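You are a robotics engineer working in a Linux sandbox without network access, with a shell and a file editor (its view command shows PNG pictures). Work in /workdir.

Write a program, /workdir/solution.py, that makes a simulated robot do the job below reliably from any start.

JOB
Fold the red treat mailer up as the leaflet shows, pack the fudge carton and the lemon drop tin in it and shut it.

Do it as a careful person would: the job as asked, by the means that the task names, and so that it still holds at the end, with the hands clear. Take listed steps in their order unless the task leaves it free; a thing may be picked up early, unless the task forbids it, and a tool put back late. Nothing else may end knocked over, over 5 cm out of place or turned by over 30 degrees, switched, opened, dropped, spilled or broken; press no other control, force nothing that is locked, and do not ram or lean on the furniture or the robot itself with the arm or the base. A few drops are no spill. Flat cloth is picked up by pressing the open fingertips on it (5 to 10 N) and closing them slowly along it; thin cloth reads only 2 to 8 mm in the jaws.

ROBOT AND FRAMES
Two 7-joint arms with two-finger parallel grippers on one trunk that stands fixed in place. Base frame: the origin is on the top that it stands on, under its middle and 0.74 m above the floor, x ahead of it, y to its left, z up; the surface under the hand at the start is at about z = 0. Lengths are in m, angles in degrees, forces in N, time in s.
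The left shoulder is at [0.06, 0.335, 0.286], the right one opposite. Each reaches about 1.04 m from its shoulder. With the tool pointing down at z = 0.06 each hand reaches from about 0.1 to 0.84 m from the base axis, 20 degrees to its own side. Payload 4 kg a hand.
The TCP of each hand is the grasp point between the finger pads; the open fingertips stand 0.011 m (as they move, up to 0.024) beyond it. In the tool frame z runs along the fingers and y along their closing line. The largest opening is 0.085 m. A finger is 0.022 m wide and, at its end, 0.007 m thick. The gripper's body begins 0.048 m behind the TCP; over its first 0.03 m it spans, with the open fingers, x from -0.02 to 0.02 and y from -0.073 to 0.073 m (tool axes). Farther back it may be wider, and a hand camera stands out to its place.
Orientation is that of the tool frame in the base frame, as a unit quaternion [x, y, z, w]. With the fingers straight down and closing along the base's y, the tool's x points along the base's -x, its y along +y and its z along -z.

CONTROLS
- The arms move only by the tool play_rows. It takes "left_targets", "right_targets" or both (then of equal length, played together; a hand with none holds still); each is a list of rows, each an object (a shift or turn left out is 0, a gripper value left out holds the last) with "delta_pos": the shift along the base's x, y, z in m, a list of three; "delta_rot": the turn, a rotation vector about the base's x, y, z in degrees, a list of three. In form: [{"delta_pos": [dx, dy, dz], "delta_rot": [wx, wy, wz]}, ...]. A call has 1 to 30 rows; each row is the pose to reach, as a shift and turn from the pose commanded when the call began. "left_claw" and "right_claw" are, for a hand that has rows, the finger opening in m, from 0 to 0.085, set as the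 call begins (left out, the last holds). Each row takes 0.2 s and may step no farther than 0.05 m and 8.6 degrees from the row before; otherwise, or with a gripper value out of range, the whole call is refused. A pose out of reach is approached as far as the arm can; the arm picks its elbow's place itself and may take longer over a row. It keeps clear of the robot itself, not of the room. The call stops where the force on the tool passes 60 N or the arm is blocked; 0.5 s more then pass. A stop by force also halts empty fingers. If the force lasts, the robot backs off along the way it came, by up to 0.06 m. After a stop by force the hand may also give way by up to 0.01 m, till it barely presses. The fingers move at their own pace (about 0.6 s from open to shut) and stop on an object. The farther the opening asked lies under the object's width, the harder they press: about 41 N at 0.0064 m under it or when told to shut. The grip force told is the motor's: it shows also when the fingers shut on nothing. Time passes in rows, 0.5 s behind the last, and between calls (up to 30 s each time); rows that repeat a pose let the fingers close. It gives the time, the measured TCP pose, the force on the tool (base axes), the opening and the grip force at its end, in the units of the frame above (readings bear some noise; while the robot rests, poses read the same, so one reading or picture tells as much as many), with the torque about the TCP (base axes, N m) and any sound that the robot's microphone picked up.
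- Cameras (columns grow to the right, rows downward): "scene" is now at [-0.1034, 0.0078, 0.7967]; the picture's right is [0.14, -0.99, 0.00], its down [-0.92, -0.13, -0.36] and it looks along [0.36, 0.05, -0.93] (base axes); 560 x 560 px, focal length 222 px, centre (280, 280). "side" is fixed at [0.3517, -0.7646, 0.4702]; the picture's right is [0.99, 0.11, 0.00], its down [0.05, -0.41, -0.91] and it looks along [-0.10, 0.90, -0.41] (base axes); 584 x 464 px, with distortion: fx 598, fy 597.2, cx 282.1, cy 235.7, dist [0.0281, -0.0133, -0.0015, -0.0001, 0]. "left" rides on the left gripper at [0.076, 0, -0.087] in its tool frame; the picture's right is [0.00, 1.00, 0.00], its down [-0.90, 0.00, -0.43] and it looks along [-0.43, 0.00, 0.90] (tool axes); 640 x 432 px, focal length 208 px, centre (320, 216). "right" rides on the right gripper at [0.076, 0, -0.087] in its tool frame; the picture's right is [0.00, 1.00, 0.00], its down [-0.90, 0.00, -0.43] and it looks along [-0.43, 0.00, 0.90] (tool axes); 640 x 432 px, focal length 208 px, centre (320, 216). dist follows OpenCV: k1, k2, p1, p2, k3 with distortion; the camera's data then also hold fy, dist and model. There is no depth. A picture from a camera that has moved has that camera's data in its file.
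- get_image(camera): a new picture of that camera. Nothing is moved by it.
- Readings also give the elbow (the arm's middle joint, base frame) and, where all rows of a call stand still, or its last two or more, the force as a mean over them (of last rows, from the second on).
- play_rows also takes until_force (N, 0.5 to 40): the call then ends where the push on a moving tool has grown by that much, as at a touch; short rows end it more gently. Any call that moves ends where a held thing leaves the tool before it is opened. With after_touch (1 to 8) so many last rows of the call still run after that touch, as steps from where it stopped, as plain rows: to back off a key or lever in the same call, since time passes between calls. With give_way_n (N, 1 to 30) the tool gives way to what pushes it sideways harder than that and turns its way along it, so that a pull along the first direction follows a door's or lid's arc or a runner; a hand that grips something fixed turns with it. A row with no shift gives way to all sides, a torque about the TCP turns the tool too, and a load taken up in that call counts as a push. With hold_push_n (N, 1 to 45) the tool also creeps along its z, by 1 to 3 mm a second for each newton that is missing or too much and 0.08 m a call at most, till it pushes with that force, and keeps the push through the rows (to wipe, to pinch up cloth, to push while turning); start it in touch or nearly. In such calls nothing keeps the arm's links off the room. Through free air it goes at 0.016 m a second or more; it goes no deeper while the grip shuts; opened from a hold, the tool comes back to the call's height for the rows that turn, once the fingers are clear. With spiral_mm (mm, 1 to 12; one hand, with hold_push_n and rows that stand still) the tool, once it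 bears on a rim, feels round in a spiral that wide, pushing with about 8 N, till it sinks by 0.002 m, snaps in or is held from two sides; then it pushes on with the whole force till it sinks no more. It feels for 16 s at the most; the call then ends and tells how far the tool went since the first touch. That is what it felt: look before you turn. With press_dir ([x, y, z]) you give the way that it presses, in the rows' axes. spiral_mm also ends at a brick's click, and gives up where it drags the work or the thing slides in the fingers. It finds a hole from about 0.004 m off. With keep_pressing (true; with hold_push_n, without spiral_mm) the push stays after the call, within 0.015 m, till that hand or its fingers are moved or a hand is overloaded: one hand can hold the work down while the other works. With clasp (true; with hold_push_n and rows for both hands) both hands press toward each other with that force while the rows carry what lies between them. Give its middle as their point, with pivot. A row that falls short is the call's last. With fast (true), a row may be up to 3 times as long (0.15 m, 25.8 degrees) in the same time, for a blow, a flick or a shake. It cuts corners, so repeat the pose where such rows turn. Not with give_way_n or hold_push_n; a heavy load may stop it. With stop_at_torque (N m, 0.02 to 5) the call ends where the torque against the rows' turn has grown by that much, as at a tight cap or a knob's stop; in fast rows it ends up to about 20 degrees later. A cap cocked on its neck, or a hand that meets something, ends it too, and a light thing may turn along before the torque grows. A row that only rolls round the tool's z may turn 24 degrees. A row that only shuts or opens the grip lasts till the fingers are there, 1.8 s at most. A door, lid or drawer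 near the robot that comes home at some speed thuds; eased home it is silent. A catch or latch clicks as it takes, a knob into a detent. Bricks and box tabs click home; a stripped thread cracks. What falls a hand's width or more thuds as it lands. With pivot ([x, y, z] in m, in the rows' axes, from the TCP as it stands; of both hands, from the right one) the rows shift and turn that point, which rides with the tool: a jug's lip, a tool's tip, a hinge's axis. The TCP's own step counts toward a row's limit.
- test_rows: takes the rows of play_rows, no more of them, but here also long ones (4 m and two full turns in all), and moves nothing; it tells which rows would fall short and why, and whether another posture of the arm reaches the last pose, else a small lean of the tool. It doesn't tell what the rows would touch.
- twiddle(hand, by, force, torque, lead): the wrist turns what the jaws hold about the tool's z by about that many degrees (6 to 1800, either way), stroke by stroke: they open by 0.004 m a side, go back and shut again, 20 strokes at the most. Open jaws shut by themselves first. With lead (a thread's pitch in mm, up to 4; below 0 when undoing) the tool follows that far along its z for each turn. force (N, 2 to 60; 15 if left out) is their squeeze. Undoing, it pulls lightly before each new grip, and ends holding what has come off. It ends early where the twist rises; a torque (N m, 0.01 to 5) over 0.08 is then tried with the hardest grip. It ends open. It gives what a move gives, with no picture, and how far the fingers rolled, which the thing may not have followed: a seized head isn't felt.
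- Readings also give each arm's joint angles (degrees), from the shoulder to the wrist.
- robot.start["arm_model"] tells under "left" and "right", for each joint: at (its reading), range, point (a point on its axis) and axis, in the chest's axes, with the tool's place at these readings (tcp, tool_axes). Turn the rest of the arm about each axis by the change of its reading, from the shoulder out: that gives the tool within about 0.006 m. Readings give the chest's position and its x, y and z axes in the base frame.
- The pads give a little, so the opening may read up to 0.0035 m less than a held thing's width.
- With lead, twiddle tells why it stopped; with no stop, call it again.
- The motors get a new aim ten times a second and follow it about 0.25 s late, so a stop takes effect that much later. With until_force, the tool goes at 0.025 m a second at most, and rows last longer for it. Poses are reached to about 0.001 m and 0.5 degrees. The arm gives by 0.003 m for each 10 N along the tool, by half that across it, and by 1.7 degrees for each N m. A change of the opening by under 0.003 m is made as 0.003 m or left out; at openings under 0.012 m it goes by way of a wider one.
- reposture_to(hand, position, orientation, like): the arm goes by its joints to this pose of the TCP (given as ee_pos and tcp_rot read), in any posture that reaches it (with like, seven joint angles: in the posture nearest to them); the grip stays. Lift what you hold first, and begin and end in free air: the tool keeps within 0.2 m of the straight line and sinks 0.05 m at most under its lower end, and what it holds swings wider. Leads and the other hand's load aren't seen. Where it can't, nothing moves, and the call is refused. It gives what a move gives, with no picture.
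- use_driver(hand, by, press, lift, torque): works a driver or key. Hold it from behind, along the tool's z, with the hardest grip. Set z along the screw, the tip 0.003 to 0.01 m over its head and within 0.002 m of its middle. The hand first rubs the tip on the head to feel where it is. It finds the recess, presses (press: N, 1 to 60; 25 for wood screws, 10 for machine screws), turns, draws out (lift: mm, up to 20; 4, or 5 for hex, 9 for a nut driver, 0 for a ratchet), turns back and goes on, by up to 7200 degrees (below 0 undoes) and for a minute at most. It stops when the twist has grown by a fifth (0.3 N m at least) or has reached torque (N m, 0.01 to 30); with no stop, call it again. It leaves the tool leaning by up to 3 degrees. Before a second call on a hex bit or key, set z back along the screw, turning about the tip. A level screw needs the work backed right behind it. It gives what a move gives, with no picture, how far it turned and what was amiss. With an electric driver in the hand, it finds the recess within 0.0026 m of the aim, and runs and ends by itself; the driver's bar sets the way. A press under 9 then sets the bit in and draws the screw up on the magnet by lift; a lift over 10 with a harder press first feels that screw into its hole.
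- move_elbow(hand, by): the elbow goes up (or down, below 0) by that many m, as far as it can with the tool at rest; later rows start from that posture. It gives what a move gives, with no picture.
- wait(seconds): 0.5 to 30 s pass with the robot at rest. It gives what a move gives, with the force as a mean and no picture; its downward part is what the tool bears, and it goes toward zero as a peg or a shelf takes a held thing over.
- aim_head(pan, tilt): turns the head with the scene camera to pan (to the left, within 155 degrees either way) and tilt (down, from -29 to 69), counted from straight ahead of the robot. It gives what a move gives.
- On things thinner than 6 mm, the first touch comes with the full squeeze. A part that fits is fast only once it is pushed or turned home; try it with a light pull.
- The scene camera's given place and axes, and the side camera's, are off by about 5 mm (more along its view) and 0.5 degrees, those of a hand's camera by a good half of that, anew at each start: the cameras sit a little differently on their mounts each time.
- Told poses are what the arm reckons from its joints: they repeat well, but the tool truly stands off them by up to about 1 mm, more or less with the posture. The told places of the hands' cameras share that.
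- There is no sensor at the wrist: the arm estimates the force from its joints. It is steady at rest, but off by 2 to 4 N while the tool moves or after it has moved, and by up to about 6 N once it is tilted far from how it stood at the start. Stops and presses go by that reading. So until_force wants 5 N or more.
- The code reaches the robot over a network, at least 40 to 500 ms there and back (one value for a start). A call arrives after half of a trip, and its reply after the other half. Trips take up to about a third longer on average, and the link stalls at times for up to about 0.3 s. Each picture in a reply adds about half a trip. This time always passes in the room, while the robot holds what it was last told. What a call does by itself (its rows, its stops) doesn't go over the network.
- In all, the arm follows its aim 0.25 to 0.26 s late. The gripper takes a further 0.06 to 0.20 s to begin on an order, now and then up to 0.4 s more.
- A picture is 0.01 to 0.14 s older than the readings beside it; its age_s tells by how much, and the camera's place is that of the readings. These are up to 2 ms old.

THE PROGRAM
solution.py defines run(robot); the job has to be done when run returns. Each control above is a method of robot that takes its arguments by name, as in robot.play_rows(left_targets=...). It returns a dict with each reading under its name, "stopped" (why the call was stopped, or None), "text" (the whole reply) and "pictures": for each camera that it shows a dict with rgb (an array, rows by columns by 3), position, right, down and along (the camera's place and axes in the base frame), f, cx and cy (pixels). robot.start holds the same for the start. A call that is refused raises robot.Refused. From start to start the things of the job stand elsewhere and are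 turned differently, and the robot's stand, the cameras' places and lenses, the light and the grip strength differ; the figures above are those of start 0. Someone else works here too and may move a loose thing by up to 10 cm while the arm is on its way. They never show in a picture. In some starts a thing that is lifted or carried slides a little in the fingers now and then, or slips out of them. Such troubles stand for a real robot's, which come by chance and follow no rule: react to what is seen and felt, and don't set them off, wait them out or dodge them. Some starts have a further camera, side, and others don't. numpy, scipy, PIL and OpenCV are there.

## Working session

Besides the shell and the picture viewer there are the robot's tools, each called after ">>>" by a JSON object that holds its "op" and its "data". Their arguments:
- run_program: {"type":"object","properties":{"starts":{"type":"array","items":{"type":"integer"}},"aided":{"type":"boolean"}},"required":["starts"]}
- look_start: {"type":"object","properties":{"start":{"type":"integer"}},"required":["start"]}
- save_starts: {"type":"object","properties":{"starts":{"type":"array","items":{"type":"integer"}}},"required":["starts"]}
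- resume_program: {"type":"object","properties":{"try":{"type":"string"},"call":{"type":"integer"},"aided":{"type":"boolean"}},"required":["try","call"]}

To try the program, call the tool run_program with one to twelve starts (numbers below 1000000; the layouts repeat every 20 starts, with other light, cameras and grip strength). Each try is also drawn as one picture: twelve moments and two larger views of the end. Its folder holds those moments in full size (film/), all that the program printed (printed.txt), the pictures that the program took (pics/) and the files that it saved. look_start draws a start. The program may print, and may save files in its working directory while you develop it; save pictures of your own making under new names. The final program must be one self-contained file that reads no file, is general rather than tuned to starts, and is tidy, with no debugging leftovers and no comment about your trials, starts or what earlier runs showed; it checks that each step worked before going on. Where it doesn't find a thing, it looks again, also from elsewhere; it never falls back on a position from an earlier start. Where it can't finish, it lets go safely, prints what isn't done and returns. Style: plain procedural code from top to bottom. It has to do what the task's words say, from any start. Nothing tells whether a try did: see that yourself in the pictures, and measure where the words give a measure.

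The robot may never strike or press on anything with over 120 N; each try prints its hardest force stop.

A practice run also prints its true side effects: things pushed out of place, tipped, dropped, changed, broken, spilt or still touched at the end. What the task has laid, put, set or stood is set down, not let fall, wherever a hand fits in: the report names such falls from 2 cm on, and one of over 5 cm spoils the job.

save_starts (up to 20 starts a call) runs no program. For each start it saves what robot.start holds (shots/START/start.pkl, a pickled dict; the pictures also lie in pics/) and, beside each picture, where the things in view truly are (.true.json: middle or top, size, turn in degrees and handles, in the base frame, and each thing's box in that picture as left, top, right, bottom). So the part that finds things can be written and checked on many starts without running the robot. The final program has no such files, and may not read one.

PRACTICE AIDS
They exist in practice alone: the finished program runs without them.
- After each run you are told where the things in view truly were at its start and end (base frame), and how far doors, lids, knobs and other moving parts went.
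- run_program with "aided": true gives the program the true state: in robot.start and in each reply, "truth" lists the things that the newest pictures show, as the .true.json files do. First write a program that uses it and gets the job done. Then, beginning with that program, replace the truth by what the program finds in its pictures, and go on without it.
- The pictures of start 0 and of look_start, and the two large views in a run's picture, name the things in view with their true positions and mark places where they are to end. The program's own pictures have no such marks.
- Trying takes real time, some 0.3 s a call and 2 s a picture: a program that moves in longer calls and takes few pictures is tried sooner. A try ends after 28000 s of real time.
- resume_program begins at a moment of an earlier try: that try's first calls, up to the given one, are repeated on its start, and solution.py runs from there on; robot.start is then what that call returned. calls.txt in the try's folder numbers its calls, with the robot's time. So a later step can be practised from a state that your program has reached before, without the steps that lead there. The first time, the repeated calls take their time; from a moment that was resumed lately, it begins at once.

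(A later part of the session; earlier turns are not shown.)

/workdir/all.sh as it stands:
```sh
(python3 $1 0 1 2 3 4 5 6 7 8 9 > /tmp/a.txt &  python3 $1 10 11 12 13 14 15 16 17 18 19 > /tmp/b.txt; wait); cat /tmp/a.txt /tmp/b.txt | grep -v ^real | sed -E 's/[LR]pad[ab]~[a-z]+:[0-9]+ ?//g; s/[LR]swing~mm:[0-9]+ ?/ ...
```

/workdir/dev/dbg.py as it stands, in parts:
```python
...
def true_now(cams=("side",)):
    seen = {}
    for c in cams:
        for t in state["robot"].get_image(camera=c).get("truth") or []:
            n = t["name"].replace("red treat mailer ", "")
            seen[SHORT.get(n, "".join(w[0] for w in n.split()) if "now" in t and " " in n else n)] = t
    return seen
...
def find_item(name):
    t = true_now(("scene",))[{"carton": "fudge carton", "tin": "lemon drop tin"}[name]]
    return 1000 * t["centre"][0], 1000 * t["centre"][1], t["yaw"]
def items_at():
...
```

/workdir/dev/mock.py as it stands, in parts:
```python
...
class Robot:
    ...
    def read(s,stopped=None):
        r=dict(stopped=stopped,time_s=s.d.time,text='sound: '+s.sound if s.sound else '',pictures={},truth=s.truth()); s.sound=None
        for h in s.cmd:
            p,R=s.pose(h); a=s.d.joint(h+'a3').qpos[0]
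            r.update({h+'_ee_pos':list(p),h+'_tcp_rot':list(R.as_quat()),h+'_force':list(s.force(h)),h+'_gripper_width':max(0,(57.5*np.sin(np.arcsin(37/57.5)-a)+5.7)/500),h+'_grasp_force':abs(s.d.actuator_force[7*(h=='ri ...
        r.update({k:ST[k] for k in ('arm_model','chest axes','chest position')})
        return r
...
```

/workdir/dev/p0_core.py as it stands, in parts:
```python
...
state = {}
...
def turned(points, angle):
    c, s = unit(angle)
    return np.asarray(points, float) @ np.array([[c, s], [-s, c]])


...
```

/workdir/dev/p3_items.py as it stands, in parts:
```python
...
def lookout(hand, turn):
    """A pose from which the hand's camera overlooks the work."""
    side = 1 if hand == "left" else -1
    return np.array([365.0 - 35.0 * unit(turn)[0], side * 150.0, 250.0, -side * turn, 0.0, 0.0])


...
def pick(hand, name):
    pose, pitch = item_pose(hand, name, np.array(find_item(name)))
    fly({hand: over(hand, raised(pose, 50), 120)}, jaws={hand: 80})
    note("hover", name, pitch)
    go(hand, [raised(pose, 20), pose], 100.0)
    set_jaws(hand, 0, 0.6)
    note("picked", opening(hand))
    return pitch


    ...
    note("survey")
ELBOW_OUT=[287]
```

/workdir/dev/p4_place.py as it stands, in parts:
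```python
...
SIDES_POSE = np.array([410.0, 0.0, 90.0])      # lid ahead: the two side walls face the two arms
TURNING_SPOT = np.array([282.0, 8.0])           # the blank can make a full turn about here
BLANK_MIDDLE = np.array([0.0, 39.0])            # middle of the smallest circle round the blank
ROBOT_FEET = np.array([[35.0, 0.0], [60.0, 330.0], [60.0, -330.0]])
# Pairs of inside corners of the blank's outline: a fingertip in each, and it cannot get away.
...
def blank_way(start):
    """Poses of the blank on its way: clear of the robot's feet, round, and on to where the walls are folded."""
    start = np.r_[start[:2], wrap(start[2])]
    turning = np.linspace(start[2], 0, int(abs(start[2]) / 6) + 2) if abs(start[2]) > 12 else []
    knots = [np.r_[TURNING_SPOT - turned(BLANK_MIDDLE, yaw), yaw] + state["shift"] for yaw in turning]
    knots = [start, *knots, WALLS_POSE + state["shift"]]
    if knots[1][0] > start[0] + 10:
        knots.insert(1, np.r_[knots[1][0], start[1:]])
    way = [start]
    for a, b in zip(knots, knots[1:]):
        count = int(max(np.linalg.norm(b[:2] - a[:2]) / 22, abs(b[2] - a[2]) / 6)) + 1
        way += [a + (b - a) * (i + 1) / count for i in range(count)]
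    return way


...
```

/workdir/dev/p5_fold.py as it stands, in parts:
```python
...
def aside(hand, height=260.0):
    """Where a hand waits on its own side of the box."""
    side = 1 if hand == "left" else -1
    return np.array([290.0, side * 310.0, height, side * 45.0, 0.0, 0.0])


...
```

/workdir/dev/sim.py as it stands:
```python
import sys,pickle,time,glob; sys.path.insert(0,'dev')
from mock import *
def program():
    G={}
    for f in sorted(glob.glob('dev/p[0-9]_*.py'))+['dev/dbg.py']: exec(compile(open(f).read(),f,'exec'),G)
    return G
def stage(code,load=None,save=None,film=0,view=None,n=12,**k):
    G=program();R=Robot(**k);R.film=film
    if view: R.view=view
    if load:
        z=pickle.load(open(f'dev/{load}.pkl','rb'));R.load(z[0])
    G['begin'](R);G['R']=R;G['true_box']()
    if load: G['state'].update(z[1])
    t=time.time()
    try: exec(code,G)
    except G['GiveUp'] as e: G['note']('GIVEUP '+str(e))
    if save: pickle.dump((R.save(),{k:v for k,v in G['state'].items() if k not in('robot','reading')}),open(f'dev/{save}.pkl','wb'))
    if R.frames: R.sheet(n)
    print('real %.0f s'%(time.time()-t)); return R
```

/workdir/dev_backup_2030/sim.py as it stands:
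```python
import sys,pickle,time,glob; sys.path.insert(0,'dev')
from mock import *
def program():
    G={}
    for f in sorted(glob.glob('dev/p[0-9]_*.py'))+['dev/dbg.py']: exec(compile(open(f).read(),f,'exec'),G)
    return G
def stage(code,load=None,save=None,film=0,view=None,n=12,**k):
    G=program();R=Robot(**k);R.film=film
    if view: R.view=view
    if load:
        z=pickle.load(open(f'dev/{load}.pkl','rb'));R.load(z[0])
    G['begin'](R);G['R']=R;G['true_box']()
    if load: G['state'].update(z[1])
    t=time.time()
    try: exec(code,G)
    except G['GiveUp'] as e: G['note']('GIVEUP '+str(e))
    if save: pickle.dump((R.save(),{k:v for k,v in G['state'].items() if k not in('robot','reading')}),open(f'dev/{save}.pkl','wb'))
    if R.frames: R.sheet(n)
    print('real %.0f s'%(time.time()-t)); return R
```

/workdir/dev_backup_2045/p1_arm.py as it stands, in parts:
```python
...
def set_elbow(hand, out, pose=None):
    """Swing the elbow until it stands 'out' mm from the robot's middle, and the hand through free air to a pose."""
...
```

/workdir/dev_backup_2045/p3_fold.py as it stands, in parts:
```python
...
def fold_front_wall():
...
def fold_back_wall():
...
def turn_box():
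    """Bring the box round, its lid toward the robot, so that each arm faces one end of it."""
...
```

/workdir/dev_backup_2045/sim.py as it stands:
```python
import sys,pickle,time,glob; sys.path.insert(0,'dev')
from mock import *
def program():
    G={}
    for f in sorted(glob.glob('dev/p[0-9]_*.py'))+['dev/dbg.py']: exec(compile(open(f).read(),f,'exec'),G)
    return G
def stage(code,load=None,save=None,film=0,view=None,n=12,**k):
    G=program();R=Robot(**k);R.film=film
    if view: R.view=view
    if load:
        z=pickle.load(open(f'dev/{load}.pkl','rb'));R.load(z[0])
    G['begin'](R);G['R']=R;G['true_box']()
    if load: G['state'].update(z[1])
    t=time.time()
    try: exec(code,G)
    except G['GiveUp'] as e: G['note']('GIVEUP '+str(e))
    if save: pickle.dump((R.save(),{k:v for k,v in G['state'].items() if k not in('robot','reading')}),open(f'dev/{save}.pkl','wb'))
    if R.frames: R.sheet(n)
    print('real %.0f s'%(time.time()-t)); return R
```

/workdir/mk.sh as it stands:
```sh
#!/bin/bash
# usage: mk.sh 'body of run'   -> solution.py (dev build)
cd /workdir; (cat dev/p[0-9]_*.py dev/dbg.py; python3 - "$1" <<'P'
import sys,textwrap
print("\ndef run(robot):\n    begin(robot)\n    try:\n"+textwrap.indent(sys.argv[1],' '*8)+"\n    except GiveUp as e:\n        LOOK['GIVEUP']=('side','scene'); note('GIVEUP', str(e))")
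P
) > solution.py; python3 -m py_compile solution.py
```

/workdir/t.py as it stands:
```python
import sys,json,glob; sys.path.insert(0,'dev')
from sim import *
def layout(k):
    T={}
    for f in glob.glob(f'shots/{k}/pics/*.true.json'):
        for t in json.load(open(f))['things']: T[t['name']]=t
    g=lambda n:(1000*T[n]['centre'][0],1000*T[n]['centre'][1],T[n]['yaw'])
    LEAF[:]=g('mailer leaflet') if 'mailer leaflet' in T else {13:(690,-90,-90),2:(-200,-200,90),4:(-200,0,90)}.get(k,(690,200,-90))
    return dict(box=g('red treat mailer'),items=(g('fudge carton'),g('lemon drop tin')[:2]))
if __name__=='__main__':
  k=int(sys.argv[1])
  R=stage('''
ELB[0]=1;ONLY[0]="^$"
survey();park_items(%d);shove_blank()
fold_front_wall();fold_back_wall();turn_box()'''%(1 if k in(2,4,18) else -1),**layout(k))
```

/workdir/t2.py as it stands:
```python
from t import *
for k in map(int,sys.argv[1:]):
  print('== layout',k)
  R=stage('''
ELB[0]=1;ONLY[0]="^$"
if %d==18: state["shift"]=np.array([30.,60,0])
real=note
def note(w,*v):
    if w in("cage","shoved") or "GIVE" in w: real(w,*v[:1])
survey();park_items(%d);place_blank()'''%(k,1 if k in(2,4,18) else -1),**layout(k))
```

```bash
cd /workdir; python3 - <<'E'
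s=open('dev/p4_place.py').read()
s=s.replace('BLANK_MIDDLE = np.array([0.0, 39.0])            # middle of the smallest circle round the blank\n','')
s=s.replace('TURNING_SPOT = np.array([282.0, 8.0]) ','TURNING_SPOT = np.array([280.0, 0.0]) ')
s=s.replace('[[35.0, 0.0], [60.0','[[0.0, 0.0], [55.0, 0.0], [60.0')
s=s.replace('''    knots = [np.r_[TURNING_SPOT - turned(BLANK_MIDDLE, yaw), yaw] + state["shift"] for yaw in turning]
''','''    outline = np.vstack([panel[1] for panel in PANELS.values()])
    knots = [np.r_[TURNING_SPOT - (turned(outline, yaw).min(0) + turned(outline, yaw).max(0)) / 2, yaw] + state["shift"]
             for yaw in turning]
''')
open('dev/p4_place.py','w').write(s)
E
cat > dev/p2_see.py <<'E'


# ---------------------------------------------------------------- the shapes of the things
# The mailer's frame has its origin in the middle of the floor panel, x along the long side and y toward the lid.
# A panel is (parent, outline in the flat blank, a point of its crease, the way it lies from the crease).

def rectangle(x0, x1, y0, y1):
    return np.array([(x0, y0), (x1, y0), (x1, y1), (x0, y1)], float)


EAR = np.array([(90, 54), (133, 54), (137, 58), (137, 91), (114, 105.5), (90, 107)])
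WING = np.array([(82, 112), (92, 113.5), (103, 119), (116, 132), (131, 154), (131, 185), (82, 202)])
TUCK = np.array([(-77, 209.1), (77, 209.1), (77, 245), (71, 256), (60, 261), (-60, 261), (-71, 256), (-77, 245)])
PANELS = {"floor": (None, rectangle(-93.3, 93.3, -51.4, 51.4), (0, 0), 0),
          "front": ("floor", rectangle(-90, 90, -109.4, -51.4), (0, -51.4), -90),
          "back": ("floor", rectangle(-90, 90, 51.4, 109.4), (0, 51.4), 90),
          "lid": ("back", rectangle(-82, 82, 109.4, 209.1), (0, 109.4), 90),
          "tuck": ("lid", TUCK, (0, 209.1), 90)}
for end in (1, -1):
    PANELS.update({(name, end): (parent, outline * (end, 1), (crease * end, 0), 90 - 90 * end)
                   for name, parent, outline, crease in (
        ("front ear", "front", EAR * (1, -1), 90), ("back ear", "back", EAR, 90), ("wing", "lid", WING, 82),
        ("outer", "floor", rectangle(93.3, 151.3, -53, 53), 93.3),
        ("top", ("outer", end), rectangle(151.3, 158, -49, 49), 151.3),
        ("inner", ("top", end), np.array([(158, -48.5), (213.8, -45.5), (213.8, 45.5), (158, 48.5)]), 158))})
E
bash all.sh t2.py
```

```text
L0  39 cage 16    || E l265..297 q6>18 r38..309 q6>10
  46 shoved off 4.1 3.9 -2.1   || E l115..262 q6>14 r28..153 q6>20
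L1  28 cage 21    || E l134..297 q6>29 r107..297 q6>27
  37 shoved off -0.6 4.7 -1.5   || E l106..156 q6>20 r69..107 q6>27
  42 cage 14    ||  E l171..202 q6>27 r120..186 q6>28
  48 shoved off 4.0 3.5 -1.9   || E l103..166 q6>24 r129..216 q6>22
L2  39 cage 23    || E l81..297 q6>15 r176..297 q6>23
  48 shoved off -0.1 3.3 -0.8   || Rwrist~HOLE:8 E l67..130 q6>34 r103..178 q6>19
  53 cage 2    ||  E l113..211 q6>28 r148..200 q6>25
  57 shoved off 1.5 2.6 0.2   || E l143..188 q6>24 r134..173 q6>21
L3  39 cage 27    || E l224..297 q6>20 r129..345 q6>16
  48 shoved off -0.2 5.5 -1.6   || Rwrist~HOLE:9 E l73..222 q6>16 r122..212 q6>15
L4  40 cage 25    || E l45..297 q6>12 r191..297 q6>21
  49 shoved off -0.1 3.5 -0.8   || Rwrist~HOLE:8 E l30..104 q6>34 r98..188 q6>17
  55 cage 2    ||  E l92..195 q6>28 r144..196 q6>24
  58 shoved off 1.5 2.8 0.2   || E l126..170 q6>25 r130..169 q6>20
L5  37 cage 27    || E l207..297 q6>21 r90..318 q6>10
  47 shoved off 4.1 3.9 -2.0   || E l83..203 q6>18 r76..237 q6>19
L6  38 cage 28    || Lwrist~HOLE:10 E l208..297 q6>20 r104..303 q6>11
  48 shoved off -0.1 6.4 -1.8   || Lwrist~HOLE:14 Rwrist~HOLE:9 E l78..205 q6>16 r91..170 q6>18
L7  41 cage 18    || E l203..297 q6>30 r124..297 q6>12
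  49 shoved off 0.0 6.4 -1.8   || Rwrist~HOLE:11 E l65..200 q6>28 r109..210 q6>15
L8  40 cage 15    || E l250..297 q6>28 r17..297 q6>22
  47 shoved off -1.3 2.2 -0.8   || Lwrist~HOLE:11 E l136..249 q6>19 r7..90 q6>27
  52 cage 19    ||  E l140..212 q6>28 r99..179 q6>26
  60 shoved off 4.0 3.8 -2.0   || E l89..137 q6>23 r106..196 q6>20
L9  39 cage 30    || E l248..297 q6>9 r50..297 q6>13
  50 shoved off 4.4 4.0 -1.9   || E l71..245 q6>5 r37..137 q6>27
L10  42 cage 28    || Rwrist~HOLE:13 E l209..297 q6>28 r105..297 q6>14
  52 shoved off -0.1 6.3 -1.7   || Rwrist~HOLE:9 E l76..207 q6>24 r95..166 q6>18
L11  37 cage 24    || E l206..297 q6>20 r98..301 q6>11
  46 shoved off 0.2 -4.9 -1.7   || E l95..202 q6>17 r83..146 q6>23
  51 cage 14    ||  E l146..177 q6>26 r144..188 q6>26
  57 shoved off 4.0 3.6 -1.9   || E l85..141 q6>23 r125..216 q6>22
L12  38 cage 17    || E l269..298 q6>16 r57..312 q6>15
  45 shoved off 4.0 3.7 -2.0   || E l114..266 q6>12 r46..179 q6>21
L13  25 cage 12    || E l143..297 q6>39 r106..300 q6>26
  31 shoved off 4.0 3.7 -1.9   || E l104..148 q6>26 r77..127 q6>21
L14  28 cage 31    || Rwrist~WIDE:101 E l76..297 q6>45 r238..360 q6>15
  38 shoved off -0.2 5.1 -1.5   || Rwrist~HOLE:9 E l66..155 q6>29 r73..238 q6>12
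L15  38 cage 24    || E l200..297 q6>25 r66..312 q6>10
  47 shoved off -0.3 1.0 -1.7   || E l91..197 q6>23 r52..216 q6>12
  52 cage 14    ||  E l149..179 q6>26 r168..232 q6>28
  59 shoved off 4.1 3.7 -2.0   || E l86..144 q6>23 r148..240 q6>24
L16  25 cage 17    || E l108..297 q6>38 r118..299 q6>25
  32 shoved off -0.7 6.4 -1.8   || E l92..158 q6>20 r57..114 q6>21
  37 cage 14    ||  E l175..206 q6>27 r104..171 q6>28
  43 shoved off 4.0 3.8 -2.0   || E l105..170 q6>24 r115..200 q6>21
L17  43 cage 23    || E l202..297 q6>25 r101..309 q6>10
  52 shoved off 4.2 3.9 -2.1   || E l87..198 q6>22 r87..219 q6>21
L18  45 cage 34    || Lwrist~WIDE:15 E l69..299 q6>20 r116..337 q6>61
  56 shoved off 0.2 -2.6 1.4   || E l116..180 q6>24 r51..114 q6>38
  61 cage 10    ||  E l140..165 q6>34 r107..152 q6>30
  66 shoved off -0.1 5.6 -1.6   || E l99..136 q6>32 r75..132 q6>26
L19  40 cage 27    || E l196..320 q6>13 r115..314 q6>10
  49 shoved off 4.3 3.8 -1.8   || E l79..191 q6>10 r101..196 q6>21
```

```bash
cd /workdir; cat > t3.py <<'E'
from t import *
L=layout(0);L['box']=(285,-105,0);L['items']=((440,-320,0),(335,-320))
for l,r in eval(sys.argv[1]):
  print('==',l,r)
  R=stage('''
ELB[0]=1;ONLY[0]="^$"
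real=note
def note(w,*v):
    if w in("front wall","tuck","let go","back wall","slid") or "GIVE" in w: real(w)
set_elbow("left",%d,lookout("left",0));set_elbow("right",%d,lookout("right",0))
fold_front_wall();fold_back_wall();turn_box()'''%(l,r),**L)
E
(python3 t3.py "[(287,287),(200,200)]" >/tmp/a.txt & python3 t3.py "[(160,160),(120,120)]" > /tmp/b.txt; wait); cat /tmp/[ab].txt | sed -E 's/[LR]pad[ab]~[a-z]+:[0-9]+ ?//g; s/\| off.*\|\|//' | cut -c1-200
```

```text
== 287 287
  28 GIVEUP the left hand finds nothing to press on   Lswing~mm:15 Rswing~mm:20 La~CURL:16 Lb~CURL:16 E l61..286 q6>26 r181..287 q6>23
real 5 s
== 200 200
  26 GIVEUP the left hand finds nothing to press on   Lswing~mm:41 Rswing~mm:50 La~CURL:16 Lb~CURL:16 E l-35..199 q6>58 r42..200 q6>50
real 5 s
== 160 160
  25 GIVEUP the left hand finds nothing to press on   Lswing~mm:56 Rswing~mm:66 La~CURL:16 Lb~CURL:16 E l-50..159 q6>64 r12..160 q6>57
real 5 s
== 120 120
  25 GIVEUP the left hand finds nothing to press on   Lswing~mm:71 Rswing~mm:81 La~CURL:16 Lb~CURL:16 E l-63..119 q6>71 r-11..120 q6>65
real 5 s
```

```bash
cd /workdir; sed -i "s/L\['box'\]=/L['curl']=False;L['box']=/" t3.py
(python3 t3.py "[(287,287),(250,250)]" >/tmp/a.txt & python3 t3.py "[(220,220),(190,190)]" > /tmp/b.txt; wait); cat /tmp/[ab].txt | sed -E 's/[LR]pad[ab]~[a-z]+:[0-9]+ ?//g; s/\| off.*\|\|//' | cut -c1-200; grep -h -E "elb" runs/04[0-4]*/printed.txt | cut -c1-40,100-260 | head -30
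```

```text
== 287 287
  59 front wall   Lswing~mm:15 Rswing~mm:20 E l69..286 q6>26 r163..321 q6>19
  85 tuck    E l90..286 q6>20 r129..297 q6>16
 109 let go    E l104..315 q6>16 r161..311 q6>11
 133 back wall   Lwrist~WIDE:4 Lback~tf:5 Llinka~lid:4 E l138..293 q6>33 r188..194 q6>33
 154 slid   Lswing~mm:15 E l85..305 q6>27 r200..355 q6>39
 156 slid    E l275..311 q6>27
real 21 s
== 250 250
  58 front wall   Lswing~mm:24 Rswing~mm:32 E l-1..249 q6>47 r80..250 q6>36
  84 tuck    E l16..151 q6>38 r32..206 q6>41
 108 let go    E l57..282 q6>22 r55..174 q6>42
 132 back wall   Lwrist~WIDE:4 Lback~tf:5 Llinka~lid:5 E l75..229 q6>47 r81..85 q6>42
 154 slid   Lswing~mm:31 E l57..275 q6>27 r90..464 q6>47
 156 slid    E l275..311 q6>27
real 20 s
== 220 220
  57 front wall   Lswing~mm:34 Rswing~mm:43 E l-21..219 q6>54 r44..220 q6>44
  83 tuck    E l-4..118 q6>45 r1..168 q6>50
 107 let go    E l41..230 q6>26 r22..130 q6>51
 131 back wall   Lwrist~WIDE:4 Lback~tf:6 Llinka~lid:5 E l72..220 q6>48 r48..52 q6>48
 153 slid   Lswing~mm:32 E l56..273 q6>27 r57..226 q6>52
 155 slid    E l275..311 q6>27
real 20 s
== 190 190
  56 front wall   Lswing~mm:45 Rswing~mm:54 E l-34..189 q6>59 r20..190 q6>50
  83 tuck    E l-18..95 q6>50 r-19..140 q6>57
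 106 let go    E l29..184 q6>31 r-1..98 q6>56
 131 back wall   Lwrist~WIDE:4 Lback~tf:6 Llinka~lid:5 E l65..194 q6>50 r24..28 q6>53
 153 slid   Lswing~mm:34 E l52..268 q6>27 r33..157 q6>57
 155 slid    E l275..311 q6>27
real 20 s
left_elbow: [0.323, 0.2749, 0.61]
```

```bash
cd /workdir; python3 - <<'E'
s=open('dev/dbg.py').read()
s=s.replace('''    t = true_now(("scene",))[{"carton": "fudge carton", "tin": "lemon drop tin"}[name]]
''','''    key = {"carton": "fudge carton", "tin": "lemon drop tin"}[name]
    if state.get("seen_at") != state["reading"]["time_s"]:
        state["seen"], state["seen_at"] = true_now(("scene",)), state["reading"]["time_s"]
    if key not in state["seen"]: state["seen"].update(true_now(("right", "left")))
    t = state["seen"][key]
''')
s=s.replace('''        if m:
            d =''','''        if m and "box" in state:
            d =''')
open('dev/dbg.py','w').write(s)
s=open('dev/p3_items.py').read()
s=s.replace("ELBOW_OUT=[287]","ELBOW_OUT=[275]")
s=s.replace('note("hover", name, pitch)','note("hover " + hand, name, pitch)')
open('dev/p3_items.py','w').write(s)
s=open('dev/p5_fold.py').read()
s=s.replace("np.array([290.0, side * 310.0, height,","np.array([290.0, side * 310.0 + state[\"shift\"][1], height,")
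open('dev/p5_fold.py','w').write(s)
E
./mk.sh 'ELB[0]=1;ONLY[0]="^$"
LOOK.update({"survey":("left","right","scene"),"hover left":("left",),"hover right":("right",),"placed":("left","right","scene")})
survey();true_box()
side=1 if find_item("tin")[1]>90 else -1
if state["box"][0]>500: state["shift"]=np.array([30.,60,0])
park_items(side);place_blank()
for hand in HANDS: set_elbow(hand,275,lookout(hand,0))
note("placed")'
```

```text
(no output)
```

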